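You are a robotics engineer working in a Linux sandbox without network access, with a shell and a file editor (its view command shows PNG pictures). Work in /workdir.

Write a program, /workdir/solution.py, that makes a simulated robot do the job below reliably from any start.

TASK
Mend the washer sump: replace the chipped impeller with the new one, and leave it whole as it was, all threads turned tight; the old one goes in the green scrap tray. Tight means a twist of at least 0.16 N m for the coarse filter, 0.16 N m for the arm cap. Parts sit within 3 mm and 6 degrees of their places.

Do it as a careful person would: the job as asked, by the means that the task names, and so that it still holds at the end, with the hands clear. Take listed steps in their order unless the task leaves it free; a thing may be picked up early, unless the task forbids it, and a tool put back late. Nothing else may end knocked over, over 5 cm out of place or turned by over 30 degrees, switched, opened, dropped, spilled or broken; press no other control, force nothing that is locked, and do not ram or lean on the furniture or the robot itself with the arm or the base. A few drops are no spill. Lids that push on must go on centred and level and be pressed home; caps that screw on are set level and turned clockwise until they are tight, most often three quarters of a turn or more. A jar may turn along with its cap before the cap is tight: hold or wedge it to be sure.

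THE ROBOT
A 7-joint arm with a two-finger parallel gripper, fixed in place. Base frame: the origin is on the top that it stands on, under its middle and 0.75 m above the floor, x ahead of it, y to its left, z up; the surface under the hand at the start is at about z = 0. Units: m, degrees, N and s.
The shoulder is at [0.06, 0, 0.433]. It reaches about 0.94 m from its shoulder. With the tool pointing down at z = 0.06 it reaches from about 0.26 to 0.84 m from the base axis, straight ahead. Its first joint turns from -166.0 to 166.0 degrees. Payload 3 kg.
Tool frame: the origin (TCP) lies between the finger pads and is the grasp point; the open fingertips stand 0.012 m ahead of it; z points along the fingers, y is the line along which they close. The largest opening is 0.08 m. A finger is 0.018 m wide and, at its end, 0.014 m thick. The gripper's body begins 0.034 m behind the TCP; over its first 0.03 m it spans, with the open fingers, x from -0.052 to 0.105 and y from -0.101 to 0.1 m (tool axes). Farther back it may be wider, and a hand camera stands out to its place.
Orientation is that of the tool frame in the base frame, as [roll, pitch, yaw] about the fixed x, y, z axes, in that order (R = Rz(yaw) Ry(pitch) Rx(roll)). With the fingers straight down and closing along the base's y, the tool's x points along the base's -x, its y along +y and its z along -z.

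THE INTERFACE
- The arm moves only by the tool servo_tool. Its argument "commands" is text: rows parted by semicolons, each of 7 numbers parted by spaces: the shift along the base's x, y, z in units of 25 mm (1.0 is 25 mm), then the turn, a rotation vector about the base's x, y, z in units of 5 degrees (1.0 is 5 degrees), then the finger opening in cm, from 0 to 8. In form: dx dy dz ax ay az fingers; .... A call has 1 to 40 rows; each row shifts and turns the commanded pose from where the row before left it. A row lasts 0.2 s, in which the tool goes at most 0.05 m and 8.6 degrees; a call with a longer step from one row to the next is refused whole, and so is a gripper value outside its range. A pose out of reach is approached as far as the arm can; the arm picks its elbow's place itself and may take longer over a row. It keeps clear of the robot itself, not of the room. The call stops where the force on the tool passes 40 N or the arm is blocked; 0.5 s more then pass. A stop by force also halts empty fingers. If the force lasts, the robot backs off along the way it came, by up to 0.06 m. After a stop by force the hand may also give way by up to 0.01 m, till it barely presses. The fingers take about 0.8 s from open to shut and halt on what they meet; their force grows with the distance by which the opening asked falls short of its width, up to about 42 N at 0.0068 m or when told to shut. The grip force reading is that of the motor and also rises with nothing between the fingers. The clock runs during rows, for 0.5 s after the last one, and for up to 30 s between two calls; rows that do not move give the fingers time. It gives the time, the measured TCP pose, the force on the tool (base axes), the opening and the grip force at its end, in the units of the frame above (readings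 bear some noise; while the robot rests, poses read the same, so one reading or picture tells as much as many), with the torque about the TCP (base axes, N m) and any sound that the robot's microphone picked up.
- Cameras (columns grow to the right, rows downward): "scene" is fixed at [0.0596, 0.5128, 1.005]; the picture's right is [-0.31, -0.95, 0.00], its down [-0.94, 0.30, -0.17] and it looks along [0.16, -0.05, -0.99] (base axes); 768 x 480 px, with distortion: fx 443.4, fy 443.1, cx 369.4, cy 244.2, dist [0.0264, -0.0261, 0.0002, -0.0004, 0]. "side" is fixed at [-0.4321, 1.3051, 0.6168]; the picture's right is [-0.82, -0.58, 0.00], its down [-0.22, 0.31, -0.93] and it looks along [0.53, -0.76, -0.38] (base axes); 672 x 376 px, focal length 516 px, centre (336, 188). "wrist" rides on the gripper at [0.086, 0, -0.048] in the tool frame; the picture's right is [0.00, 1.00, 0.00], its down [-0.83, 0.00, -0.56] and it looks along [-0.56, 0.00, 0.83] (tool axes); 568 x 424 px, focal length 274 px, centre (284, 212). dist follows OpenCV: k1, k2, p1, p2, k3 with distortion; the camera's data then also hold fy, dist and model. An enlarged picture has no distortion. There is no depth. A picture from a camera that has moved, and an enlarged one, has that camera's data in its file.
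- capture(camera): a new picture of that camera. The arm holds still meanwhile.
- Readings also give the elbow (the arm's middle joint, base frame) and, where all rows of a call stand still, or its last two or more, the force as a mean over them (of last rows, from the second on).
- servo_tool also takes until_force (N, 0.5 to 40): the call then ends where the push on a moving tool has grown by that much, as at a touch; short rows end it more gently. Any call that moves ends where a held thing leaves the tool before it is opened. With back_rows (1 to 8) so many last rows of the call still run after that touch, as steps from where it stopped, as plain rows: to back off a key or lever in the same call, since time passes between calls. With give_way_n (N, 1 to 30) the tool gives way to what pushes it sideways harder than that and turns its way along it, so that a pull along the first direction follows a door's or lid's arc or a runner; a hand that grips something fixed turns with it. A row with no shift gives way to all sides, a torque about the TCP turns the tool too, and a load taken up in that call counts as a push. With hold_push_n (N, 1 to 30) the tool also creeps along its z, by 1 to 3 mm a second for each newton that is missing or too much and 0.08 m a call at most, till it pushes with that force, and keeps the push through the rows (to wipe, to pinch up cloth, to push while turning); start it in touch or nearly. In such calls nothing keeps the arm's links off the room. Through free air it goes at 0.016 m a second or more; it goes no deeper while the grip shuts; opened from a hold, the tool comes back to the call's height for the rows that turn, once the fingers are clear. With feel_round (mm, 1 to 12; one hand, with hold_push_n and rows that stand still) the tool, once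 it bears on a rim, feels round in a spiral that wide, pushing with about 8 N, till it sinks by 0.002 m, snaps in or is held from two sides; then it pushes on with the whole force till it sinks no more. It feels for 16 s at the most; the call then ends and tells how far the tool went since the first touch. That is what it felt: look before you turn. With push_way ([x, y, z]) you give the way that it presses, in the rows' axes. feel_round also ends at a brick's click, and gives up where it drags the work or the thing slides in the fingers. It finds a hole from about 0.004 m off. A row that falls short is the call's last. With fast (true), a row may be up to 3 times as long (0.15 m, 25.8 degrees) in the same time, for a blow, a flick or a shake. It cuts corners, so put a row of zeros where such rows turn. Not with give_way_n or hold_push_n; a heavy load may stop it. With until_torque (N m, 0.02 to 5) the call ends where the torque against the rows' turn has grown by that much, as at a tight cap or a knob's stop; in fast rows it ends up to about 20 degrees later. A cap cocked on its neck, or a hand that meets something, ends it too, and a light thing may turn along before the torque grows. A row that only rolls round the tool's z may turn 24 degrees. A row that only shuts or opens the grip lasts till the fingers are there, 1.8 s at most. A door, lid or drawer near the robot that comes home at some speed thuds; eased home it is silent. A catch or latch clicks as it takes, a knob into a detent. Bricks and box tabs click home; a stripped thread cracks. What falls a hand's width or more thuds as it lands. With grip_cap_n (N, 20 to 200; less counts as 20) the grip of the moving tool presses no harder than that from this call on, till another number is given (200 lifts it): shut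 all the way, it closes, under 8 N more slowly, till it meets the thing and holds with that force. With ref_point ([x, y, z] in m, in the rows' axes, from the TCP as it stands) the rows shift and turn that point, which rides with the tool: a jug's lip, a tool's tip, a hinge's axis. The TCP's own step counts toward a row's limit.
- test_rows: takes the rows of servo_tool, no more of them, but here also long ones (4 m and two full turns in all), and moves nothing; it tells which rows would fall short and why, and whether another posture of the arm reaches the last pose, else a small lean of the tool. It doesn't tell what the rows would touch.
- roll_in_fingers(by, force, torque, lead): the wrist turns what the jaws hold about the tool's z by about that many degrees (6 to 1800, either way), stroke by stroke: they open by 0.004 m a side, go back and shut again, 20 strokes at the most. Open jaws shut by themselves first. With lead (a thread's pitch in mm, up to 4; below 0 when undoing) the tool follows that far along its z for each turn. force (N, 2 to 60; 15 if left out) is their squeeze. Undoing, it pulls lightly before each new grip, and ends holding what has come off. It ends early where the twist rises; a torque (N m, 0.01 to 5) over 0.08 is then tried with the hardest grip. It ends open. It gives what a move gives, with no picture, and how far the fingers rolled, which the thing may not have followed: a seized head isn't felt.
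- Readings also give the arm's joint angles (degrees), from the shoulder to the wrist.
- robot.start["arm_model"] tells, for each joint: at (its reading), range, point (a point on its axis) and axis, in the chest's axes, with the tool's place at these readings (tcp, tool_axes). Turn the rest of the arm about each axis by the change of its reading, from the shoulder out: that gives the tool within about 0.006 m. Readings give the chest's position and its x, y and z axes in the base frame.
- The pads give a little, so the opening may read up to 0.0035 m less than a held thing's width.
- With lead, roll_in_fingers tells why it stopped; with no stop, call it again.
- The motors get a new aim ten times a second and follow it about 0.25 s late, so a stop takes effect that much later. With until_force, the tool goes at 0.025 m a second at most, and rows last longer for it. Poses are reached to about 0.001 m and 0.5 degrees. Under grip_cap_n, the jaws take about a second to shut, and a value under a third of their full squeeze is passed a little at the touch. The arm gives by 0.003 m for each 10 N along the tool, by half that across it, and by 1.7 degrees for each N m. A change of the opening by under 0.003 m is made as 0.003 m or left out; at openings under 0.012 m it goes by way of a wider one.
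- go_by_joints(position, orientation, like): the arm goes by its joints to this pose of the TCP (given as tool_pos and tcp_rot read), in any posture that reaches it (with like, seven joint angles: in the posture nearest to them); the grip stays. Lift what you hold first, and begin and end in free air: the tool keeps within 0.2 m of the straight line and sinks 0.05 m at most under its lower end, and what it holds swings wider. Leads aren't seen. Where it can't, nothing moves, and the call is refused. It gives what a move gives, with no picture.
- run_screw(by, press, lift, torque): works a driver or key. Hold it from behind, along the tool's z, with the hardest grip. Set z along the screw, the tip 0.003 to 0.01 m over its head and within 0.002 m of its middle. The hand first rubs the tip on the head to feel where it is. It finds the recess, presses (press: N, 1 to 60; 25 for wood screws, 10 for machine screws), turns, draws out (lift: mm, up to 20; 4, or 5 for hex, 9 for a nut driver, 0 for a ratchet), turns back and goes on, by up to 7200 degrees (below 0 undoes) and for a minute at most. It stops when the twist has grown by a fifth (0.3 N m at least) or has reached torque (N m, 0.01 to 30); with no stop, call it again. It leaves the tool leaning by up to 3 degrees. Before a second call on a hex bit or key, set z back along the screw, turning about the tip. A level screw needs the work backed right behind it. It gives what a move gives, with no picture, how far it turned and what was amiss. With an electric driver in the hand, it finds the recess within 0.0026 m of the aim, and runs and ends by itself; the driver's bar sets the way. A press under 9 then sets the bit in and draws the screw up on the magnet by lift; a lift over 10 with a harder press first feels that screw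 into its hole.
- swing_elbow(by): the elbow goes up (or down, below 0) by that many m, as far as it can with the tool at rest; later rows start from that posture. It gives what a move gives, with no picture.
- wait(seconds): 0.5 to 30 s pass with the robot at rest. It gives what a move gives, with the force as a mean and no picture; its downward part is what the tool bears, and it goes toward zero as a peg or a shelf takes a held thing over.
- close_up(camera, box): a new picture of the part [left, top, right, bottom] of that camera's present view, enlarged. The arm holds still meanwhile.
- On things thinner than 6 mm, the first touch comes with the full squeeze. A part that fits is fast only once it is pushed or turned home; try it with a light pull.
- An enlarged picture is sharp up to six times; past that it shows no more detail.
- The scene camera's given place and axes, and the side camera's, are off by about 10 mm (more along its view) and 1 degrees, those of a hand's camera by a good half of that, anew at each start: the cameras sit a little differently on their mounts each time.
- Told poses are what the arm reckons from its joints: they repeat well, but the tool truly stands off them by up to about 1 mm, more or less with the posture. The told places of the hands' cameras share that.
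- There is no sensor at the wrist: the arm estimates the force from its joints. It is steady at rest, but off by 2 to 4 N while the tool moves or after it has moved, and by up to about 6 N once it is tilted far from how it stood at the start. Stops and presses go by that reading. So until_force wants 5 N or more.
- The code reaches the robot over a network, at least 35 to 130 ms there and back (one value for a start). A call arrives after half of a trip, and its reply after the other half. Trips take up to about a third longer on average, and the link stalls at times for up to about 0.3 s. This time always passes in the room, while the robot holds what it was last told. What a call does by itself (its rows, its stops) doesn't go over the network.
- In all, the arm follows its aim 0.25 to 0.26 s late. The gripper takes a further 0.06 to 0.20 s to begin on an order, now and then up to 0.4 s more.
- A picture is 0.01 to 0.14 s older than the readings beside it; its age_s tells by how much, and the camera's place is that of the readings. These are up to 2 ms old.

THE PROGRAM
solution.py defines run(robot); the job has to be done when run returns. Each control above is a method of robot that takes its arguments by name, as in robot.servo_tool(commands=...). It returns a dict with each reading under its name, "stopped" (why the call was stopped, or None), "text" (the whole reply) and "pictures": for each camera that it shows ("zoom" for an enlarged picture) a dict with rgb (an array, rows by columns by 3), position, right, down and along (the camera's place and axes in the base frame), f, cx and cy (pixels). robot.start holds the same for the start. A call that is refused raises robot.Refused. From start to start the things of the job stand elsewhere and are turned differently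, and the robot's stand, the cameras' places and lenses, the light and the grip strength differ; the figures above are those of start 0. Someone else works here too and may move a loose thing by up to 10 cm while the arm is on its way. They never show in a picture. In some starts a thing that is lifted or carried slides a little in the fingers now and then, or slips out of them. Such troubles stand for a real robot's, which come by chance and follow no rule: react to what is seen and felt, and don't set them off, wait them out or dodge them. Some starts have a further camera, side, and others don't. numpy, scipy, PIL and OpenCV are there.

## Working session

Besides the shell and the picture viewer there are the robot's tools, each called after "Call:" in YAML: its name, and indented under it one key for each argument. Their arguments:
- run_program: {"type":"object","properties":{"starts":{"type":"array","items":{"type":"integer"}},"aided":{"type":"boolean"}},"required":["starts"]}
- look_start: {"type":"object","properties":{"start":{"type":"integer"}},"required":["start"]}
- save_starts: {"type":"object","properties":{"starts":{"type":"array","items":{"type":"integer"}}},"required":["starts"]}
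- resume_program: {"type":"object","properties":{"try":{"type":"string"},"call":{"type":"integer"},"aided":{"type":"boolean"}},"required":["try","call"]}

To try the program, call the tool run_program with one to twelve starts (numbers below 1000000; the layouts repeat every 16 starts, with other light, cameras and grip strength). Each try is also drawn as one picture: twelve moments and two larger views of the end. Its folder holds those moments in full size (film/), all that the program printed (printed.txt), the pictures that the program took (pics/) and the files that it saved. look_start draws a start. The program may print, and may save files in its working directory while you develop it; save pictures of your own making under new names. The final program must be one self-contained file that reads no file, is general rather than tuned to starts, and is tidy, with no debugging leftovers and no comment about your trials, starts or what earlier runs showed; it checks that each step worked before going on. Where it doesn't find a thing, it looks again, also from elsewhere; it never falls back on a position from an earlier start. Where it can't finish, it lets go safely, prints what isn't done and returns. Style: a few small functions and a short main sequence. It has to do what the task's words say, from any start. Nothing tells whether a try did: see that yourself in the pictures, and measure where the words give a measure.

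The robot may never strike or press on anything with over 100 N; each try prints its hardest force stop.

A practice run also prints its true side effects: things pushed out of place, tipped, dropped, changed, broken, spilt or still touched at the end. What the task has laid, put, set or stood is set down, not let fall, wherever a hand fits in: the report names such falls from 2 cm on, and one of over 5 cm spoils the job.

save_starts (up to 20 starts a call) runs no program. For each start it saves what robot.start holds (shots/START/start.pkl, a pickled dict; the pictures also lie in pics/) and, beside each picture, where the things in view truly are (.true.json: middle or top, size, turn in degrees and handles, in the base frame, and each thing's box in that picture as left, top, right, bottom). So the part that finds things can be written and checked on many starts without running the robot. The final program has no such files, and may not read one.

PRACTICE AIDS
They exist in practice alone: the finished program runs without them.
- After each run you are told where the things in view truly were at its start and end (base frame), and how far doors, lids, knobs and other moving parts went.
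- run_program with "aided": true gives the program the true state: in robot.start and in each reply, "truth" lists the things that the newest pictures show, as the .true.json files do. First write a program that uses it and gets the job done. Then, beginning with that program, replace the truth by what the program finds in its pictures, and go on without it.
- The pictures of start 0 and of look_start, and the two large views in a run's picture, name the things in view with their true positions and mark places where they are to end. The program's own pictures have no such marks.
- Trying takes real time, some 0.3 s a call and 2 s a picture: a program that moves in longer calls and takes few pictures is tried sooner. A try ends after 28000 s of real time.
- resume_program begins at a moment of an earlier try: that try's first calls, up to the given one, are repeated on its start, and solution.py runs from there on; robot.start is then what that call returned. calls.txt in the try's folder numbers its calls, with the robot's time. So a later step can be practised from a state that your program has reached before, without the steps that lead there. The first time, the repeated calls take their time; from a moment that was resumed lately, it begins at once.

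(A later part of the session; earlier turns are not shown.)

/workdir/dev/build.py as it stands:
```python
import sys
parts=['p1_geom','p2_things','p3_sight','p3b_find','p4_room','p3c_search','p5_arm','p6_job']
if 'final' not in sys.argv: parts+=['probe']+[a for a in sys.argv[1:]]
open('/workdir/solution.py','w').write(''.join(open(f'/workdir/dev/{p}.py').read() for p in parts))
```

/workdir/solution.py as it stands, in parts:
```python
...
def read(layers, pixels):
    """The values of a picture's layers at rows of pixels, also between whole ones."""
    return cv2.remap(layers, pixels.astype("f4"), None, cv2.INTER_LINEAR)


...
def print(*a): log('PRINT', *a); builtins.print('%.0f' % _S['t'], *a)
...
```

```bash
cd /workdir/dev; cat p6_job.py
```

```text
# ---------------------------------------------------------------- knowing where things are

CALIBRATION_VIEWS = [shift(0, v, z) @ downward(yaw, lean) for v, z, yaw, lean in (
    (-0.02, 0.26, -90, 0), (-0.02, 0.2, -130, 0), (-0.02, 0.2, -45, 0), (-0.08, 0.2, -90, 20))]


class Bench:
    """The arm and all that is known of the things round it."""

    def __init__(self, robot):
        self.arm, self.parts = Arm(robot), kit()
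        self.board, self.leaflet, self.sump, self.tray = (thing.at(None) for thing in (BOARD, LEAFLET, SUMP, TRAY))
        self.cap, self.sieve = self.parts[0], self.parts[5]
        self.seated = self.parts[:-1]
        self.site = None                # the sump's pose at the start

    def things(self, *but):
        return [thing for thing in (STAND, self.board, self.leaflet, self.sump, self.tray, *self.parts)
                if thing.frame is not None and thing not in but]

    def others(self, *but):
        return [thing for thing in self.things(*but) if not thing.loose] + [self.arm.hand()]

    def relief(self, *but):
        return Relief(self.things(*but), self.site[2, 3])

    def seat(self, part):
        return self.sump.frame @ shift(*np.multiply(part.seat, MM))

    def height_on_seat(self, part):
        """By how many mm a part stands above its seat; infinite if it isn't upright over it."""
        offset = inverse(self.seat(part)) @ part.frame
        yaw = heading(offset[:, 0])
        turned = abs(yaw - nearest_like(part, yaw)) if part.symmetry in (1, 2) else 0
        return offset[2, 3] / MM if np.hypot(*offset[:2, 3]) < 2.5 * MM and max(tilt(offset), turned) < 4 else np.inf

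    def look_from(self, tool):
        self.arm.travel(tool, self.relief(), 80)
        if tool[2, 3] > 0.19:
            self.arm.straighten()
        return self.arm.look()

    def view(self, place, height, swing=-90):
        """A tool pose from which the hand camera sees a place well."""
        views = [shift(*place + height * UP) @ downward(heading(self.site[:, 0]) + swing + more)
                 @ shift(x=max(0.0, 0.62 * height - 0.056)) for more in (0, 30, -30, 60, -60, 90, -90, 180)]
        return next(filter(self.arm.reaches, views), views[0])

    def set_site(self, frame, height):
        self.site = shift(z=height - frame[2, 3]) @ level(frame)
        self.board.frame = self.leaflet.frame = self.sump.frame = self.site
        for part in self.seated:
            part.frame = self.seat(part)

    def glimpses(self):
        """Pictures that may show the sump, from the hand and in parts of the scene, with the arm swung about."""
        arm, start = self.arm, self.arm.tool
        for swing in (0, 35, -35, 70, -70):
            arm.rise(start[2, 3])
            arm.go(shift(*arm.shoulder) @ turn("z", swing) @ shift(*-arm.shoulder) @ start)
            yield arm.look()
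            for corner in product((0.25, 0, 0.5), repeat=2):
                yield arm.close_up("scene", corner, 0.5)

    def calibrate(self, glimpse):
        """Find the hand camera's true pose, and the sump's, from several pictures of the sieve."""
        self.set_site(glimpse.frame, 0)
        self.arm.travel(self.view(carried(glimpse.frame, glimpse.places).mean(0), 0.26), self.relief())
        views = [sieve_view(self.arm.close_up("wrist", (0.2, 0.15), 0.6))]
        for tool in CALIBRATION_VIEWS:
            if views[-1]:
                self.set_site(views[-1].frame, 0)
                views.append(sieve_view(self.look_from(self.site @ tool)))
        if not all(views):
            return False
        correction, sieve, misfit = calibrate(views[1:])
        if misfit < 0.6:
            self.arm.correction = correction
            self.set_site(sieve, sieve[2, 3] - self.sieve.seat[2] * MM)
        return misfit < 0.6

    def find_sump(self):
        return any(map(self.calibrate, filter(None, map(sieve_view, self.glimpses()))))

    def sump_seen(self, picture):
        """The sump's pose by the dots of the sieve while that is on it, else by its own edges; or None."""
        if self.sieve in self.seated:
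            view = sieve_view(picture)
            return view and level(view.frame)
        frame = self.measure(picture, self.sump, (8, 8, 0, 0, 0, 3))
        if frame is None:
            shifts = range(-100, 101, 25)
            guesses = [self.sump.at(self.sump.frame @ shift(u * MM, v * MM) @ turn("z", yaw))
                       for u, v, yaw in product(shifts, shifts, (-30, -15, 0, 15, 30))]
            fits = [slide_onto(picture, guess, [], np.array((15, 15, 0, 0, 0, 9)), guess.frame) for guess in guesses]
            frame = self.measure(picture, max(fits, key=lambda found: found.quality).thing, (4, 4, 0, 0, 0, 2))
        return frame

    def survey(self):
        """Look at the sump from above and bring its pose, and that of the parts on it, up to date."""
        for height, swing in ((0.2, -90), (0.3, -60), (0.2, -90), (0.26, -120)):
            picture = self.look_from(self.sump.frame @ shift(0, -0.02, height) @ downward(swing))
            frame = self.sump_seen(picture)
            if frame is not None:
                frame[2, 3] = self.site[2, 3]
                change, far = frame @ inverse(self.sump.frame), apart(frame, self.sump.frame) > 0.02
                for thing in (self.sump, *self.seated):
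                    thing.frame = change @ thing.frame
                if not far:
                    return picture
        raise Trouble("the sump was not seen")

    def measure(self, picture, thing, spread, about=None, least=GOOD_FIT):
        """A thing's pose near its supposed one, or None if the picture doesn't show it there."""
        if thing.name == self.sieve.name:
            view = sieve_view(picture)
            return view and view.frame
        others = [other for other in self.others() if other.name != thing.name]
        found = fit(picture, thing, others, spread, about)
        return found.thing.frame if found.quality > least else None

    def refine(self, picture, thing):
        """A thing's pose if the picture shows it near where it is supposed to be, else None."""
        leaning, spin = 5 * (tilt(thing.frame) > 6), 5 * (thing.symmetry > 0)
        guess = thing if leaning else thing.at(level(thing.frame))
        return self.measure(picture, guess, (7, 7, 2 + leaning, leaning, leaning, spin))

    def seek(self, picture, thing):
        """A thing's pose anywhere in a picture, or None."""
        if thing is self.sieve:
            return self.measure(picture, thing, None)
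        likely = [self.seat(thing)] if thing in self.parts else []
        return search(picture, thing, self.others(thing), self.relief(thing, self.leaflet), likely)

    def vantages(self, thing):
        """Pictures of the place where a thing was last, then of the whole bench."""
        places = [(-0.17, -0.09), (-0.2, -0.3), (0.05, -0.2), (-0.3, 0.05), (0.25, 0), (0, 0.03), (-0.42, -0.25)]
        views = [self.view(carried(self.site, np.array([u, v, 0]))[0], 0.26) for u, v in places]
        if thing.frame is not None:
            views = [self.view(thing.frame[:3, 3] * (1, 1, 0), 0.24, swing) for swing in (-90, 30)] + views
        for view in filter(self.arm.reaches, views):
            yield self.look_from(view)
        yield self.arm.look("scene")

    def close_in(self, thing, guess):
        """Follow up a guess from close by. Gives the thing's pose once a look bears out the guess before it."""
        height, swing = thing.seen_from
        for more in (0, 30, -30):
            if guess is None:
                break
            thing.frame, thing.loose = guess, True
            picture = self.look_from(self.view(thing.middle()[:3, 3], height, swing + more))
            found = self.refine(picture, thing)
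            if found is not None and apart(thing.at(found).middle(), thing.middle()) < 9 * MM:
                return found
            guess = self.seek(picture, thing) if found is None else found
        return None

    def locate(self, thing):
        """Find a thing, from further off and elsewhere if need be, and measure it from close by."""
        last, guesses = thing.frame, (self.seek(picture, thing) for picture in self.vantages(thing))
        for guess in chain([] if thing.loose else [last], guesses):
            found = None
            with suppress(Trouble):
                found = self.close_in(thing, guess)
            thing.frame, thing.loose = last if found is None else found, found is None
            if found is not None:
                return True
        raise Trouble(f"the {thing.name} was not found")

    def look_at_load(self):
        """Measure how the part lies in the fingers. It is known to be there, so a fainter outline will do."""
        arm, part = self.arm, self.arm.load
        frame = self.measure(arm.look(), part, (7, 1.5, 7, 0, 0, 3 * (part.symmetry > 0)), arm.tool, 0.65 * GOOD_FIT)
        if frame is None or apart(frame, part.frame) > 0.02:
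            return False
        part.frame, arm.in_hand = frame, inverse(arm.tool) @ frame
        return True


# ---------------------------------------------------------------- taking and setting down

MAX_LEAN = 45
HEAVY = 9       # N, more than any part weighs
SEATED = 3      # mm by which a part may seem to stand off its seat


def choose_hold(bench, part):
    """The best hold on a loose part that the arm reaches and for which there is room."""
    arm, relief = bench.arm, bench.relief(part)
    choices = []
    for cost, grip, width in holds(part):
        tool = part.frame @ grip
        leaning = 180 - tilt(tool)
        if leaning <= MAX_LEAN and abs(tool[2, 1]) < 0.6 and arm.reaches(tool):
            skin = carried(tool, hand_skin(opening_for(width)))
            if relief.lack(skin, 2) < 0:
                yaw = abs(wrap(heading(tool[:, 1]) + 90 - heading(bench.site[:, 0]) - part.swing))
                choices.append((cost + 0.1 * leaning + 0.03 * yaw + 8 * (relief.lack(skin, 12) > 0), grip, width))
    for _, grip, width in sorted(choices, key=lambda choice: choice[0]):
        if hand(width + 4, part.frame @ grip).distance(part.skin()).min() > 0:
            return grip, width
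    raise Trouble(f"there is no room to take the {part.name}")


def grasp(bench, part, grip, width):
    """Come down on a part and close the fingers on it."""
    arm, tool = bench.arm, part.frame @ grip
    arm.travel(tool, bench.relief(), opening_for(width))
    arm.shunned.append(tool)
    if arm.lower(tool, 12) > 3:
        raise Trouble(f"the fingers met something on the way to the {part.name}")
    arm.fingers(0)
    if abs(arm.width - width) > 5:
        arm.fingers(opening_for(width))
        raise Trouble(f"the fingers did not close on the {part.name}")


def unscrew(arm, part):
    arm.screw(part, -360 * part.thread / part.pitch - 720)
    if "come off" not in arm.stop:
        arm.fingers(opening_for(part.width))
        raise Trouble(f"the {part.name} did not come off its thread")
    arm.fingers(0)


def take(bench, part):
    """Take a part that has just been seen, undoing its thread if it is on one, and lift it a little."""
    arm, height = bench.arm, bench.height_on_seat(part)
    on_seat = height < part.thread + SEATED
    if on_seat:
        yaw = heading((inverse(bench.sump.frame) @ part.frame)[:, 0]) if part.symmetry else 0
        part.frame = above(bench.seat(part), height * (height > SEATED)) @ turn("z", yaw)
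        grip, width = turn("z", -nearest_like(part, yaw)) @ part.grip(), part.width
    else:
        grip, width = choose_hold(bench, part)
    grasp(bench, part, grip, width)
    if on_seat and part.thread:
        unscrew(arm, part)
    arm.load, arm.in_hand = part, inverse(grip)
    risen, weight = arm.pull(10)
    if risen < 8 or weight > HEAVY:
        arm.press(HEAVY + 3)
        arm.release()
        raise Trouble(f"the {part.name} is stuck")
    arm.shunned.pop()
    bench.seated = [other for other in bench.seated if other is not part]


def standing(bench, part, places, room):
    """Tool poses that set the held part on level ground at these places, as upright as it can be,
    with so many mm free round it and with room for the hand."""
    arm, relief = bench.arm, bench.relief(part)
    fingers, body = hand_skin(opening_for(arm.width)), part.at(arm.in_hand).skin()

    def badness(lean):
        gap = np.subtract(*(carried(downward(0, lean), points)[:, 2].min() for points in (body, fingers)))
        return tilt(downward(0, lean) @ arm.in_hand) + 3 * max(gap / MM, 0)

    lean = min(range(-MAX_LEAN, MAX_LEAN + 1), key=badness)
    for place, more in product(places, (0, 30, -30, 60, -60, 90, -90, 135, 180)):
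        tool = downward(heading(bench.site[:, 0]) + part.swing + more, lean)
        tool = shift(*place - part.at(tool @ arm.in_hand).middle()[:3, 3]) @ tool
        points, hand_points = carried(tool, body), carried(tool, fingers)
        ground = relief.under(0.8 * points + 0.2 * place).min()
        free = relief.under(points, room).max() < min(ground, bench.site[2, 3] + 0.02) + MM
        if free and arm.reaches(above(tool, 130)) and arm.reaches(tool):
            rise = ground - min(points[:, 2].min(), hand_points[:, 2].min())
            if relief.lack(hand_points, 6) < rise + 0.1 * MM:
                yield shift(z=rise) @ tool


def set_down(bench, part, tool):
    """Lower the held part until it touches. Only if that is at about the expected height, let go of it."""
    arm = bench.arm
    arm.travel(tool, bench.relief(part))
    before, seen = arm.in_hand, bench.look_at_load()
    tool, slack = shift(z=(tool @ before)[2, 3] - (tool @ arm.in_hand)[2, 3]) @ tool, 6 if seen else 25
    if arm.lower(tool, 7, beyond=slack + 4) > slack or not arm.stop:
        return False
    part.loose = not seen or tilt(part.frame) > 5
    part.frame = part.frame if part.loose else level(part.frame)
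    arm.release()
    return True


def park(bench, part):
    """Set the held part down at its resting place, or at the nearest free one."""
    grid = np.array(list(product(range(-380, 331, 10), range(-380, 101, 10))))
    grid = grid[np.argsort(np.linalg.norm(grid - part.rest, axis=1))]
    places = carried(bench.site, np.c_[grid, 0 * grid[:, 0]] * MM)
    for _ in range(3):
        tools = chain(standing(bench, part, places[:150], 30), standing(bench, part, places, 16))
        tool = next(tools, None)
        if tool is None:
            break
        if set_down(bench, part, tool):
            return
        places = places[np.linalg.norm((places - part.middle()[:3, 3])[:, :2], axis=1) > 0.09]
    raise Trouble(f"there is no place for the {part.name}")


def let_go(bench):
    """Set down whatever is held, at a free place or else where it is, and rise with open fingers."""
    arm = bench.arm
    with suppress(Trouble):
        if arm.load:
            park(bench, arm.load)
    with suppress(Trouble):
        if arm.load:
            arm.load.loose = True
            arm.lower(shift(z=-arm.tool[2, 3]) @ arm.tool, 7)
        if arm.opening == 0:
            arm.release()
    arm.rise(0.22)
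    arm.straighten()


# ---------------------------------------------------------------- fitting

OFFSETS = [(0, 0), (0, 0)] + [(reach * np.cos(angle), reach * np.sin(angle))
                              for reach in (1.2, 2.2) for angle in np.arange(5) * 0.8 * np.pi + reach]


def press_home(arm, part):
    """Press a push fit onto its seat. Gives whether it then withstands a light pull."""
    arm.press(part.push)
    risen, weight = arm.pull(2.2)
    arm.press(part.push)
    return risen < 0.7 and weight > 3.5


def insert(bench, part):
    """Lower the held part onto its seat, or onto the start of its thread, and open the fingers."""
    arm, seat = bench.arm, bench.seat(part)
    yaw = heading(part.grip()[:, 1]) - heading(inverse(arm.in_hand)[:, 1])
    seat = seat @ turn("z", nearest_like(part, wrap(yaw)))
    arm.travel(above(seat, part.entry) @ inverse(arm.in_hand), bench.relief(part))
    for attempt, offset in enumerate(OFFSETS):
        if attempt in (0, 1, 7) and not bench.look_at_load():
            raise Trouble(f"the {part.name} was not seen in the fingers")
        tool = shift(*np.multiply(offset, MM)) @ seat @ inverse(arm.in_hand)
        arm.go(above(tool, part.entry + 4), step=20)
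        arm.lower(above(tool, max(part.entry - 6, part.thread + 2)), 12)
        if not arm.stop:
            arm.lower(above(tool, part.thread), 12, beyond=6)
        gap = (arm.tool[2, 3] - tool[2, 3]) / MM - part.thread - 0.1 * attempt
        if (gap < 3 and press_home(arm, part)) if part.push else gap < 1.7:
            arm.release()
            return
        arm.go(raised(arm.tool, tool[2, 3] + (part.entry + 6) * MM), step=20)
    raise Trouble(f"the {part.name} did not go in")


def tighten(bench, part):
    """Screw down a part that stands on its thread until the twist rises, then give it a firm last turn."""
    arm, opening = bench.arm, opening_for(part.width)
    height = np.clip((part.frame[2, 3] - bench.seat(part)[2, 3]) / MM, 0, part.thread)
    tool = above(bench.seat(part), height + 0.5) @ part.grip()
    if apart(arm.tool, tool) > 0.01:
        arm.travel(tool, bench.relief(), opening)
        arm.lower(tool, 12)
    arm.go(tool)
    rolled = arm.screw(part, 360 * height / part.pitch + 330, torque=0.25)
    risen = "rose to the torque" in arm.stop
    arm.fingers(opening)
    if not risen or height - rolled * part.pitch / 360 > 2:
        raise Trouble(f"the {part.name} did not screw down")
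    arm.fingers(0)
    arm.follow([arm.tool @ turn("z", angle) for angle in range(3, 37, 3)], until_torque=0.5)
    arm.fingers(opening)
    part.frame = bench.seat(part)


def is_seated(bench, part):
    """Whether a part is seen on its seat, from above the sump or else from close by."""
    frame = bench.measure(bench.survey(), part, (3, 3, 4, 0, 0, {2: 12, 6: 30}.get(part.symmetry, 0)))
    if frame is None or not abs(bench.height_on_seat(part.at(frame))) < SEATED:
        bench.locate(part)
    else:
        part.frame = frame
    return abs(bench.height_on_seat(part)) < SEATED


# ---------------------------------------------------------------- the steps of the job

def find(bench, part):
    if part in bench.seated:
        is_seated(bench, part)
    else:
        bench.locate(part)


def take_off(bench, part):
    find(bench, part)
    take(bench, part)
    park(bench, part)
    return True


def in_tray(bench, part):
    x, y, _ = carried(inverse(bench.tray.frame), part.middle()[:3, 3])[0]
    return bench.tray.solids[-1].distance(np.array([[x, y, 0.01]]))[0] < 0


def scrap(bench, part):
    """Whether a part is seen in the tray. If it isn't, it is taken there."""
    bench.locate(bench.tray)
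    find(bench, part)
    if in_tray(bench, part):
        return True
    take(bench, part)
    tool = next(standing(bench, part, [bench.tray.frame[:3, 3]], 4), None)
    if tool is None or not set_down(bench, part, tool):
        raise Trouble(f"the {part.name} could not be set in the tray")
    return False


def put_on(bench, part):
    """Fit a part, and give whether it is then seen on its seat. One that lies askew is first stood upright."""
    bench.locate(part)
    if bench.height_on_seat(part) > part.thread + SEATED:
        upright = tilt(part.frame) < 6
        take(bench, part)
        if not upright or tilt(bench.arm.in_hand @ part.grip()) > 12:
            park(bench, part)
            return False
        insert(bench, part)
    if part.thread:
        tighten(bench, part)
    if not is_seated(bench, part):
        return False
    bench.seated.append(part)
    return True


def take_stock(bench, everything):
    """Look again at the sump, and if asked for all that lies about."""
    with suppress(Trouble):
        bench.survey()
    if everything:
        for thing in bench.things(STAND, bench.board, bench.leaflet, bench.sump, *bench.seated):
            with suppress(Trouble):
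                bench.locate(thing)


def persist(bench, step, *things):
    """Try a step until it reports success, letting go safely after each mishap."""
    for attempt in range(10):
        try:
            if attempt and bench.site is not None:
                take_stock(bench, everything=attempt in (3, 6))
            if step(bench, *things):
                return True
        except (Trouble, np.linalg.LinAlgError, cv2.error) as trouble:
            print("Trying again:", trouble)
            let_go(bench)
    return False


def run(robot):
    bench = Bench(robot)
    *covering, old, new = bench.parts
    steps = [("find the sump", Bench.find_sump)]
    steps += [(f"find the {thing.name}", Bench.locate, thing) for thing in (bench.tray, new)]
    steps += [(f"take off the {part.name}", take_off, part) for part in covering]
    steps += [(f"put the {old.name} in the tray", scrap, old)]
    steps += [(f"fit the {part.name}", put_on, part) for part in (new, *reversed(covering))]
    steps += [(f"see that the {old.name} is still in the tray", scrap, old)]
    while steps and persist(bench, *steps[0][1:]):
        steps.pop(0)
    let_go(bench)
    print("Not done: " + "; ".join(step[0] for step in steps) if steps else "The sump is mended.")
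```

```bash
cd /workdir/dev && python3 build.py final && cd .. && python3 -c "import ast;ast.parse(open('solution.py').read());print('ok')" && wc -l solution.py && grep -n "open(\|pickle\|truth\|imwrite\|np.save\|np.load\|print(" solution.py; python3 -m pyflakes solution.py 2>&1 | head; cp solution.py dev/sol_042.py
```

```text
ok
1356 solution.py
1339:            print("Trying again:", trouble)
1356:    print("Not done: " + "; ".join(step[0] for step in steps) if steps else "The sump is mended.")
python3.13: No module named pyflakes
```

Call:
run_program:
  starts: [300,301,302,303,304,305,306,307,308,309,310,311]

```text
start 300: the program ran to its end; ended at 861 s after 395 calls; force stops 0; side effects: none; picture: runs/042_start300/film.png
truly, at the start (base frame, m): new impeller middle [0.543, 0.189, 0.025], turned 175.0 degrees; flat sieve middle [0.472, 0.019, 0.08], turned -135.0 degrees; fine filter middle [0.443, 0.042, 0.053], turned -135.0 degrees; bearing ring middle [0.418, -0.035, 0.085], turned -135.0 degrees; spray arm middle [0.418, -0.035, 0.107], turned -135.0 degrees; coarse filter middle [0.443, 0.042, 0.06], turned -135.0 degrees; arm cap middle [0.418, -0.035, 0.125], turned -135.0 degrees; scrap tray top [0.666, 0.178, 0.016], turned -135.0 degrees; washer sump middle [0.472, 0.019, 0.07], turned -135.0 degrees; leaflet middle [0.632, -0.141, 0.145], turned -135.0 degrees; dishwasher sump board middle [0.521, -0.031, 0.006], turned -135.0 degrees
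truly, at the end (base frame, m): new impeller middle [0.521, 0.07, 0.033], turned 105.0 degrees; flat sieve middle [0.47, 0.019, 0.08], turned -135.0 degrees; fine filter middle [0.442, 0.041, 0.053], turned -134.0 degrees; bearing ring middle [0.416, -0.036, 0.085], turned -150.0 degrees; spray arm middle [0.416, -0.036, 0.107], turned -135.0 degrees; coarse filter middle [0.442, 0.042, 0.06], turned 150.0 degrees; arm cap middle [0.416, -0.035, 0.125], turned -153.0 degrees; chipped impeller middle [0.666, 0.177, 0.029], turned -135.0 degrees; scrap tray top [0.666, 0.178, 0.016], turned -135.0 degrees; green scrap tray middle [0.666, 0.178, 0.023], turned -135.0 degrees; washer sump middle [0.47, 0.019, 0.07], turned -135.0 degrees; dishwasher sump board middle [0.521, -0.031, 0.006], turned -135.0 degrees; leaflet middle [0.632, -0.141, 0.145], turned -135.0 degrees; red tea towel middle [0.774, 0.461, 0.032], its own corners [[0.833, 0.586, 0.001], [0.742, 0.453, 0.001], [0.771, 0.39, 0.007], [0.833, 0.496, 0.065]], 14% lying open
The sump is mended.

start 301: the program ran to its end; ended at 895 s after 398 calls; force stops 0; side effects: none; picture: runs/042_start301/film.png
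truly, at the start (base frame, m): new impeller middle [0.458, 0.226, 0.025], turned 101.0 degrees; flat sieve middle [0.472, 0.019, 0.08], turned -135.0 degrees; fine filter middle [0.443, 0.042, 0.053], turned -135.0 degrees; bearing ring middle [0.418, -0.035, 0.085], turned -135.0 degrees; spray arm middle [0.418, -0.035, 0.107], turned -135.0 degrees; coarse filter middle [0.443, 0.042, 0.06], turned -135.0 degrees; arm cap middle [0.418, -0.035, 0.125], turned -135.0 degrees; scrap tray top [0.666, 0.178, 0.016], turned -135.0 degrees; leaflet middle [0.632, -0.141, 0.145], turned -135.0 degrees; washer sump middle [0.472, 0.019, 0.07], turned -135.0 degrees; dishwasher sump board middle [0.521, -0.031, 0.006], turned -135.0 degrees; green scrap tray middle [0.666, 0.178, 0.023], turned -135.0 degrees
truly, at the end (base frame, m): new impeller middle [0.521, 0.069, 0.033], turned 106.0 degrees; flat sieve middle [0.47, 0.017, 0.08], turned -135.0 degrees; fine filter middle [0.442, 0.039, 0.053], turned -134.0 degrees; bearing ring middle [0.416, -0.037, 0.085], turned -163.0 degrees; spray arm middle [0.416, -0.037, 0.107], turned -135.0 degrees; coarse filter middle [0.442, 0.04, 0.06], turned 160.0 degrees; arm cap middle [0.416, -0.036, 0.125], turned -151.0 degrees; chipped impeller middle [0.667, 0.178, 0.029], turned -136.0 degrees; scrap tray top [0.666, 0.178, 0.016], turned -135.0 degrees; green scrap tray middle [0.666, 0.178, 0.023], turned -135.0 degrees; washer sump middle [0.47, 0.018, 0.07], turned -135.0 degrees; dishwasher sump board middle [0.521, -0.031, 0.006], turned -135.0 degrees; leaflet middle [0.632, -0.141, 0.145], turned -135.0 degrees; red tea towel middle [0.774, 0.461, 0.032], its own corners [[0.833, 0.586, 0.001], [0.742, 0.453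, 0.001], [0.771, 0.39, 0.007], [0.833, 0.496, 0.065]], 14% lying open
The sump is mended.

start 302: the program ran to its end; ended at 887 s after 394 calls; force stops 0; side effects: none; picture: runs/042_start302/film.png
truly, at the start (base frame, m): new impeller middle [0.167, 0.566, 0.025], turned -18.0 degrees; flat sieve middle [0.32, 0.347, 0.08], turned -90.0 degrees; fine filter middle [0.284, 0.343, 0.053], turned -90.0 degrees; bearing ring middle [0.32, 0.271, 0.085], turned -90.0 degrees; spray arm middle [0.32, 0.271, 0.107], turned -90.0 degrees; coarse filter middle [0.284, 0.343, 0.06], turned -90.0 degrees; arm cap middle [0.32, 0.271, 0.125], turned -90.0 degrees; scrap tray top [0.345, 0.597, 0.016], turned -90.0 degrees; leaflet middle [0.547, 0.347, 0.145], turned -90.0 degrees; washer sump middle [0.32, 0.347, 0.07], turned -90.0 degrees; dishwasher sump board middle [0.39, 0.347, 0.006], turned -90.0 degrees
truly, at the end (base frame, m): new impeller middle [0.319, 0.418, 0.033], turned -30.0 degrees; flat sieve middle [0.319, 0.347, 0.08], turned -90.0 degrees; fine filter middle [0.283, 0.342, 0.053], turned -91.0 degrees; bearing ring middle [0.319, 0.27, 0.085], turned -120.0 degrees; spray arm middle [0.32, 0.27, 0.107], turned -90.0 degrees; coarse filter middle [0.283, 0.342, 0.06], turned 146.0 degrees; arm cap middle [0.319, 0.27, 0.125], turned -135.0 degrees; chipped impeller middle [0.347, 0.599, 0.029], turned -89.0 degrees; scrap tray top [0.345, 0.597, 0.016], turned -90.0 degrees; green scrap tray middle [0.345, 0.597, 0.023], turned -90.0 degrees; washer sump middle [0.319, 0.346, 0.07], turned -90.0 degrees; dishwasher sump board middle [0.39, 0.347, 0.006], turned -90.0 degrees; leaflet middle [0.547, 0.347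, 0.145], turned -90.0 degrees; red tea towel middle [0.221, 0.874, 0.032], its own corners [[0.174, 1.004, 0.001], [0.203, 0.845, 0.001], [0.269, 0.821, 0.007], [0.238, 0.94, 0.065]], 14% lying open
The sump is mended.

start 303: the program ran to its end; ended at 893 s after 417 calls; force stops 0; side effects: none; picture: runs/042_start303/film.png
truly, at the start (base frame, m): new impeller middle [0.12, 0.591, 0.021], turned -65.0 degrees; flat sieve middle [0.32, 0.347, 0.08], turned -90.0 degrees; fine filter middle [0.284, 0.343, 0.053], turned -90.0 degrees; bearing ring middle [0.32, 0.271, 0.085], turned -90.0 degrees; spray arm middle [0.32, 0.271, 0.107], turned -90.0 degrees; coarse filter middle [0.284, 0.343, 0.06], turned -90.0 degrees; arm cap middle [0.32, 0.271, 0.125], turned -90.0 degrees; scrap tray top [0.31, 0.602, 0.016], turned -83.0 degrees; leaflet middle [0.547, 0.347, 0.145], turned -90.0 degrees; washer sump middle [0.32, 0.347, 0.07], turned -90.0 degrees; dishwasher sump board middle [0.39, 0.347, 0.006], turned -90.0 degrees
truly, at the end (base frame, m): new impeller middle [0.318, 0.414, 0.033], turned -89.0 degrees; flat sieve middle [0.318, 0.343, 0.08], turned -89.0 degrees; fine filter middle [0.282, 0.338, 0.053], turned -89.0 degrees; bearing ring middle [0.319, 0.266, 0.085], turned -120.0 degrees; spray arm middle [0.32, 0.266, 0.107], turned -89.0 degrees; coarse filter middle [0.283, 0.338, 0.06], turned -165.0 degrees; arm cap middle [0.319, 0.267, 0.125], turned -131.0 degrees; chipped impeller middle [0.31, 0.601, 0.029], turned -91.0 degrees; scrap tray top [0.31, 0.602, 0.016], turned -83.0 degrees; green scrap tray middle [0.31, 0.602, 0.023], turned -83.0 degrees; washer sump middle [0.319, 0.343, 0.07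], turned -89.0 degrees; dishwasher sump board middle [0.39, 0.347, 0.006], turned -90.0 degrees; red tea towel middle [0.221, 0.874, 0.032], its own corners [[0.174, 1.004, 0.001], [0.203, 0.845, 0.001], [0.269, 0.821, 0.007], [0.238, 0.94, 0.065]], 14% lying open; leaflet middle [0.547, 0.347, 0.145], turned -90.0 degrees
The sump is mended.

start 304: the program ran to its end; ended at 730 s after 354 calls; force stops 0; side effects: none; picture: runs/042_start304/film.png
truly, at the start (base frame, m): new impeller middle [0.118, 0.57, 0.02], turned -70.0 degrees; flat sieve middle [0.32, 0.347, 0.08], turned -90.0 degrees; fine filter middle [0.284, 0.343, 0.053], turned -90.0 degrees; bearing ring middle [0.32, 0.271, 0.085], turned -90.0 degrees; spray arm middle [0.32, 0.271, 0.107], turned -90.0 degrees; coarse filter middle [0.284, 0.343, 0.06], turned -90.0 degrees; arm cap middle [0.32, 0.271, 0.125], turned -90.0 degrees; scrap tray top [0.285, 0.605, 0.016], turned 160.0 degrees; washer sump middle [0.32, 0.347, 0.07], turned -90.0 degrees
truly, at the end (base frame, m): new impeller middle [0.095, 0.49, 0.013], turned -40.0 degrees; flat sieve middle [0.411, 0.037, 0.024], turned 0.0 degrees; fine filter middle [0.051, 0.437, 0.029], turned -90.0 degrees; bearing ring middle [0.07, 0.6, 0.013], turned -121.0 degrees; spray arm middle [-0.05, 0.547, 0.009], turned -90.0 degrees; pump cover middle [0.17, 0.397, 0.032], turned -90.0 degrees; coarse filter middle [0.051, 0.536, 0.036], turned -164.0 degrees; arm cap middle [0.049, 0.686, 0.009], turned -134.0 degrees; chipped impeller middle [0.287, 0.606, 0.029], turned -91.0 degrees; scrap tray top [0.285, 0.605, 0.016], turned 160.0 degrees; green scrap tray middle [0.285, 0.605, 0.023], turned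 160.0 degrees; red tea towel middle [0.221, 0.874, 0.032], its own corners [[0.174, 1.004, 0.001], [0.203, 0.845, 0.001], [0.269, 0.821, 0.007], [0.238, 0.94, 0.065]], 14% lying open; washer sump middle [0.32, 0.347, 0.07], turned -90.0 degrees
Trying again: the fingers did not close on the new impeller
Trying again: the fingers did not close on the new impeller
Trying again: the fingers did not close on the new impeller
Trying again: the fingers did not close on the new impeller
Trying again: there is no room to take the new impeller
Trying again: the fingers did not close on the new impeller
Trying again: there is no room to take the new impeller
Trying again: there is no room to take the new impeller
Trying again: there is no room to take the new impeller
Trying again: there is no room to take the new impeller
Not done: fit the new impeller; fit the pump cover; fit the flat sieve; fit the fine filter; fit the coarse filter; fit the bearing ring; fit the spray arm; fit the arm cap; see that the chipped impeller is still in the tray

start 305: the program ran to its end; ended at 910 s after 412 calls; force stops 0; side effects: none; picture: runs/042_start305/film.png
truly, at the start (base frame, m): new impeller middle [0.226, 0.419, 0.025], turned 60.0 degrees; flat sieve middle [0.32, 0.247, 0.08], turned -90.0 degrees; fine filter middle [0.284, 0.243, 0.053], turned -90.0 degrees; bearing ring middle [0.32, 0.171, 0.085], turned -90.0 degrees; spray arm middle [0.32, 0.171, 0.107], turned -90.0 degrees; coarse filter middle [0.284, 0.243, 0.06], turned -90.0 degrees; arm cap middle [0.32, 0.171, 0.125], turned -90.0 degrees; scrap tray top [0.345, 0.497, 0.016], turned -90.0 degrees; green scrap tray middle [0.345, 0.497, 0.023], turned -90.0 degrees; washer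 sump middle [0.32, 0.247, 0.07], turned -90.0 degrees
truly, at the end (base frame, m): new impeller middle [0.32, 0.318, 0.033], turned -30.0 degrees; flat sieve middle [0.32, 0.246, 0.08], turned -90.0 degrees; fine filter middle [0.284, 0.242, 0.053], turned -91.0 degrees; bearing ring middle [0.32, 0.169, 0.085], turned -91.0 degrees; spray arm middle [0.32, 0.169, 0.107], turned -90.0 degrees; coarse filter middle [0.284, 0.242, 0.06], turned -152.0 degrees; arm cap middle [0.32, 0.17, 0.125], turned -125.0 degrees; chipped impeller middle [0.345, 0.497, 0.029], turned -91.0 degrees; scrap tray top [0.345, 0.497, 0.016], turned -90.0 degrees; green scrap tray middle [0.345, 0.497, 0.023], turned -90.0 degrees; washer sump middle [0.32, 0.246, 0.07], turned -90.0 degrees; dishwasher sump board middle [0.39, 0.247, 0.006], turned -90.0 degrees; leaflet middle [0.547, 0.247, 0.145], turned -90.0 degrees; red tea towel middle [0.221, 0.774, 0.032], its own corners [[0.174, 0.904, 0.001], [0.203, 0.745, 0.001], [0.269, 0.721, 0.007], [0.238, 0.84, 0.065]], 14% lying open
Trying again: the fingers did not close on the bearing ring
The sump is mended.

start 306: the program ran to its end; ended at 869 s after 396 calls; force stops 0; side effects: none; picture: runs/042_start306/film.png
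truly, at the start (base frame, m): new impeller middle [0.535, 0.306, 0.025], turned 15.0 degrees; flat sieve middle [0.472, 0.019, 0.08], turned -135.0 degrees; fine filter middle [0.443, 0.042, 0.053], turned -135.0 degrees; bearing ring middle [0.418, -0.035, 0.085], turned -135.0 degrees; spray arm middle [0.418, -0.035, 0.107], turned -135.0 degrees; coarse filter middle [0.443, 0.042, 0.06], turned -135.0 degrees; arm cap middle [0.418, -0.035, 0.125], turned -135.0 degrees; scrap tray top [0.652, 0.196, 0.016], turned 16.0 degrees; washer sump middle [0.472, 0.019, 0.07], turned -135.0 degrees; green scrap tray middle [0.652, 0.196, 0.023], turned 16.0 degrees
truly, at the end (base frame, m): new impeller middle [0.521, 0.071, 0.033], turned 45.0 degrees; flat sieve middle [0.471, 0.019, 0.08], turned -134.0 degrees; fine filter middle [0.442, 0.042, 0.053], turned -135.0 degrees; bearing ring middle [0.417, -0.035, 0.085], turned -164.0 degrees; spray arm middle [0.417, -0.035, 0.107], turned -134.0 degrees; coarse filter middle [0.442, 0.042, 0.06], turned 159.0 degrees; arm cap middle [0.417, -0.035, 0.125], turned -153.0 degrees; chipped impeller middle [0.654, 0.196, 0.029], turned -135.0 degrees; scrap tray top [0.652, 0.196, 0.016], turned 16.0 degrees; green scrap tray middle [0.652, 0.196, 0.023], turned 16.0 degrees; washer sump middle [0.471, 0.019, 0.07], turned -135.0 degrees; dishwasher sump board middle [0.521, -0.031, 0.006], turned -135.0 degrees; red tea towel middle [0.774, 0.461, 0.032], its own corners [[0.833, 0.586, 0.001], [0.742, 0.453, 0.001], [0.771, 0.39, 0.007], [0.833, 0.496, 0.065]], 14% lying open; leaflet middle [0.632, -0.141, 0.145], turned -135.0 degrees
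The sump is mended.

start 307: the program ran to its end; ended at 869 s after 395 calls; force stops 0; side effects: none; picture: runs/042_start307/film.png
truly, at the start (base frame, m): new impeller middle [0.514, 0.228, 0.025], turned 162.0 degrees; flat sieve middle [0.472, 0.019, 0.08], turned -135.0 degrees; fine filter middle [0.443, 0.042, 0.053], turned -135.0 degrees; bearing ring middle [0.418, -0.035, 0.085], turned -135.0 degrees; spray arm middle [0.418, -0.035, 0.107], turned -135.0 degrees; coarse filter middle [0.443, 0.042, 0.06], turned -135.0 degrees; arm cap middle [0.418, -0.035, 0.125], turned -135.0 degrees; scrap tray top [0.666, 0.178, 0.016], turned -135.0 degrees; leaflet middle [0.632, -0.141, 0.145], turned -135.0 degrees; washer sump middle [0.472, 0.019, 0.07], turned -135.0 degrees; dishwasher sump board middle [0.521, -0.031, 0.006], turned -135.0 degrees; green scrap tray middle [0.666, 0.178, 0.023], turned -135.0 degrees
truly, at the end (base frame, m): new impeller middle [0.523, 0.07, 0.033], turned 164.0 degrees; flat sieve middle [0.472, 0.019, 0.08], turned -135.0 degrees; fine filter middle [0.443, 0.042, 0.053], turned -135.0 degrees; bearing ring middle [0.418, -0.034, 0.085], turned -120.0 degrees; spray arm middle [0.417, -0.035, 0.107], turned -135.0 degrees; coarse filter middle [0.443, 0.042, 0.06], turned 130.0 degrees; arm cap middle [0.417, -0.034, 0.125], turned -180.0 degrees; chipped impeller middle [0.667, 0.179, 0.029], turned -135.0 degrees; scrap tray top [0.666, 0.178, 0.016], turned -135.0 degrees; green scrap tray middle [0.666, 0.178, 0.023], turned -135.0 degrees; washer sump middle [0.471, 0.019, 0.07], turned -135.0 degrees; dishwasher sump board middle [0.521, -0.031, 0.006], turned -135.0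 degrees; leaflet middle [0.632, -0.141, 0.145], turned -135.0 degrees; red tea towel middle [0.774, 0.461, 0.032], its own corners [[0.833, 0.586, 0.001], [0.742, 0.453, 0.001], [0.771, 0.39, 0.007], [0.833, 0.496, 0.065]], 14% lying open
The sump is mended.

start 308: the program ran to its end; ended at 937 s after 410 calls; force stops 0; side effects: none; picture: runs/042_start308/film.png
truly, at the start (base frame, m): new impeller middle [0.465, 0.201, 0.025], turned 105.0 degrees; flat sieve middle [0.472, 0.019, 0.08], turned -135.0 degrees; fine filter middle [0.443, 0.042, 0.053], turned -135.0 degrees; bearing ring middle [0.418, -0.035, 0.085], turned -135.0 degrees; spray arm middle [0.418, -0.035, 0.107], turned -135.0 degrees; coarse filter middle [0.443, 0.042, 0.06], turned -135.0 degrees; arm cap middle [0.418, -0.035, 0.125], turned -135.0 degrees; scrap tray top [0.666, 0.178, 0.016], turned -135.0 degrees; washer sump middle [0.472, 0.019, 0.07], turned -135.0 degrees; leaflet middle [0.632, -0.141, 0.145], turned -135.0 degrees; green scrap tray middle [0.666, 0.178, 0.023], turned -135.0 degrees; dishwasher sump board middle [0.521, -0.031, 0.006], turned -135.0 degrees
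truly, at the end (base frame, m): new impeller middle [0.523, 0.07, 0.033], turned 105.0 degrees; flat sieve middle [0.472, 0.019, 0.08], turned -135.0 degrees; fine filter middle [0.443, 0.042, 0.053], turned -136.0 degrees; bearing ring middle [0.418, -0.035, 0.085], turned -135.0 degrees; spray arm middle [0.418, -0.035, 0.107], turned -135.0 degrees; coarse filter middle [0.443, 0.042, 0.06], turned 134.0 degrees; arm cap middle [0.418, -0.035, 0.125], turned -31.0 degrees; chipped impeller middle [0.667, 0.178, 0.029], turned -136.0 degrees; scrap tray top [0.666, 0.178, 0.016], turned -135.0 degrees; green scrap tray middle [0.666, 0.178, 0.023], turned -135.0 degrees; washer sump middle [0.472, 0.019, 0.07], turned -135.0 degrees; dishwasher sump board middle [0.521, -0.03, 0.006], turned -135.0 degrees; leaflet middle [0.632, -0.141, 0.145], turned -135.0 degrees; red tea towel middle [0.774, 0.461, 0.032], its own corners [[0.833, 0.586, 0.001], [0.742, 0.453, 0.001], [0.771, 0.39, 0.007], [0.833, 0.496, 0.065]], 14% lying open
Trying again: the fingers did not close on the arm cap
The sump is mended.

start 309: the program ran to its end; ended at 892 s after 406 calls; force stops 0; side effects: none; picture: runs/042_start309/film.png
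truly, at the start (base frame, m): new impeller middle [0.19, 0.564, 0.025], turned -112.0 degrees; flat sieve middle [0.32, 0.347, 0.08], turned -90.0 degrees; fine filter middle [0.284, 0.343, 0.053], turned -90.0 degrees; bearing ring middle [0.32, 0.271, 0.085], turned -90.0 degrees; spray arm middle [0.32, 0.271, 0.107], turned -90.0 degrees; coarse filter middle [0.284, 0.343, 0.06], turned -90.0 degrees; arm cap middle [0.32, 0.271, 0.125], turned -90.0 degrees; scrap tray top [0.302, 0.608, 0.016], turned 56.0 degrees
truly, at the end (base frame, m): new impeller middle [0.319, 0.417, 0.033], turned -90.0 degrees; flat sieve middle [0.319, 0.345, 0.08], turned -89.0 degrees; fine filter middle [0.283, 0.341, 0.053], turned -89.0 degrees; bearing ring middle [0.32, 0.269, 0.085], turned -89.0 degrees; spray arm middle [0.32, 0.269, 0.107], turned -89.0 degrees; coarse filter middle [0.283, 0.341, 0.06], turned -165.0 degrees; arm cap middle [0.32, 0.269, 0.125], turned -134.0 degrees; chipped impeller middle [0.303, 0.608, 0.029], turned -91.0 degrees; scrap tray top [0.302, 0.608, 0.016], turned 56.0 degrees; green scrap tray middle [0.302, 0.608, 0.023], turned 56.0 degrees; washer sump middle [0.319, 0.345, 0.07], turned -89.0 degrees; red tea towel middle [0.221, 0.874, 0.032], its own corners [[0.174, 1.004, 0.001], [0.204, 0.845, 0.001], [0.269, 0.821, 0.007], [0.238, 0.94, 0.065]], 14% lying open; dishwasher sump board middle [0.39, 0.347, 0.006], turned -90.0 degrees; leaflet middle [0.547, 0.347, 0.145], turned -90.0 degrees
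The sump is mended.

start 310: the program ran to its end; ended at 891 s after 413 calls; force stops 0; side effects: none; picture: runs/042_start310/film.png
truly, at the start (base frame, m): new impeller middle [0.134, 0.553, 0.025], turned -66.0 degrees; flat sieve middle [0.32, 0.347, 0.08], turned -90.0 degrees; fine filter middle [0.284, 0.343, 0.053], turned -90.0 degrees; bearing ring middle [0.32, 0.271, 0.085], turned -90.0 degrees; spray arm middle [0.32, 0.271, 0.107], turned -90.0 degrees; coarse filter middle [0.284, 0.343, 0.06], turned -90.0 degrees; arm cap middle [0.32, 0.271, 0.125], turned -90.0 degrees; scrap tray top [0.345, 0.597, 0.016], turned -90.0 degrees
truly, at the end (base frame, m): new impeller middle [0.32, 0.418, 0.033], turned -30.0 degrees; flat sieve middle [0.321, 0.346, 0.08], turned -90.0 degrees; fine filter middle [0.285, 0.342, 0.053], turned -90.0 degrees; bearing ring middle [0.321, 0.27, 0.085], turned -112.0 degrees; spray arm middle [0.321, 0.27, 0.107], turned -90.0 degrees; coarse filter middle [0.284, 0.342, 0.06], turned -164.0 degrees; arm cap middle [0.32, 0.27, 0.125], turned -134.0 degrees; chipped impeller middle [0.346, 0.597, 0.029], turned -90.0 degrees; scrap tray top [0.345, 0.597, 0.016], turned -90.0 degrees; green scrap tray middle [0.345, 0.597, 0.023], turned -90.0 degrees; washer sump middle [0.32, 0.346, 0.07], turned -90.0 degrees; dishwasher sump board middle [0.39, 0.347, 0.006], turned -90.0 degrees; leaflet middle [0.547, 0.347, 0.145], turned -90.0 degrees; red tea towel middle [0.221, 0.874, 0.032], its own corners [[0.174, 1.004, 0.001], [0.204, 0.845, 0.001], [0.269, 0.821, 0.007], [0.238, 0.94, 0.065]], 14% lying open
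Trying again: the bearing ring slipped out of the fingers
The sump is mended.

start 311: the program ran to its end; ended at 868 s after 395 calls; force stops 0; side effects: none; picture: runs/042_start311/film.png
truly, at the start (base frame, m): new impeller middle [0.516, 0.25, 0.025], turned -163.0 degrees; flat sieve middle [0.472, 0.019, 0.08], turned -135.0 degrees; fine filter middle [0.443, 0.042, 0.053], turned -135.0 degrees; bearing ring middle [0.418, -0.035, 0.085], turned -135.0 degrees; spray arm middle [0.418, -0.035, 0.107], turned -135.0 degrees; coarse filter middle [0.443, 0.042, 0.06], turned -135.0 degrees; arm cap middle [0.418, -0.035, 0.125], turned -135.0 degrees; scrap tray top [0.666, 0.178, 0.016], turned -135.0 degrees; washer sump middle [0.472, 0.019, 0.07], turned -135.0 degrees; green scrap tray middle [0.666, 0.178, 0.023], turned -135.0 degrees; dishwasher sump board middle [0.521, -0.031, 0.006], turned -135.0 degrees; leaflet middle [0.632, -0.141, 0.145], turned -135.0 degrees
truly, at the end (base frame, m): new impeller middle [0.522, 0.07, 0.033], turned 165.0 degrees; flat sieve middle [0.472, 0.02, 0.08], turned -135.0 degrees; fine filter middle [0.443, 0.042, 0.053], turned -135.0 degrees; bearing ring middle [0.418, -0.035, 0.085], turned -134.0 degrees; spray arm middle [0.418, -0.035, 0.107], turned -135.0 degrees; coarse filter middle [0.443, 0.042, 0.06], turned 134.0 degrees; arm cap middle [0.418, -0.035, 0.125], turned -155.0 degrees; chipped impeller middle [0.667, 0.178, 0.029], turned -135.0 degrees; scrap tray top [0.666, 0.178, 0.016], turned -135.0 degrees; green scrap tray middle [0.666, 0.178, 0.023], turned -135.0 degrees; washer sump middle [0.471, 0.019, 0.07], turned -135.0 degrees; dishwasher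 sump board middle [0.521, -0.031, 0.006], turned -135.0 degrees; leaflet middle [0.632, -0.141, 0.145], turned -135.0 degrees; red tea towel middle [0.774, 0.461, 0.032], its own corners [[0.833, 0.586, 0.001], [0.742, 0.453, 0.001], [0.771, 0.39, 0.007], [0.833, 0.496, 0.065]], 14% lying open
The sump is mended.
```

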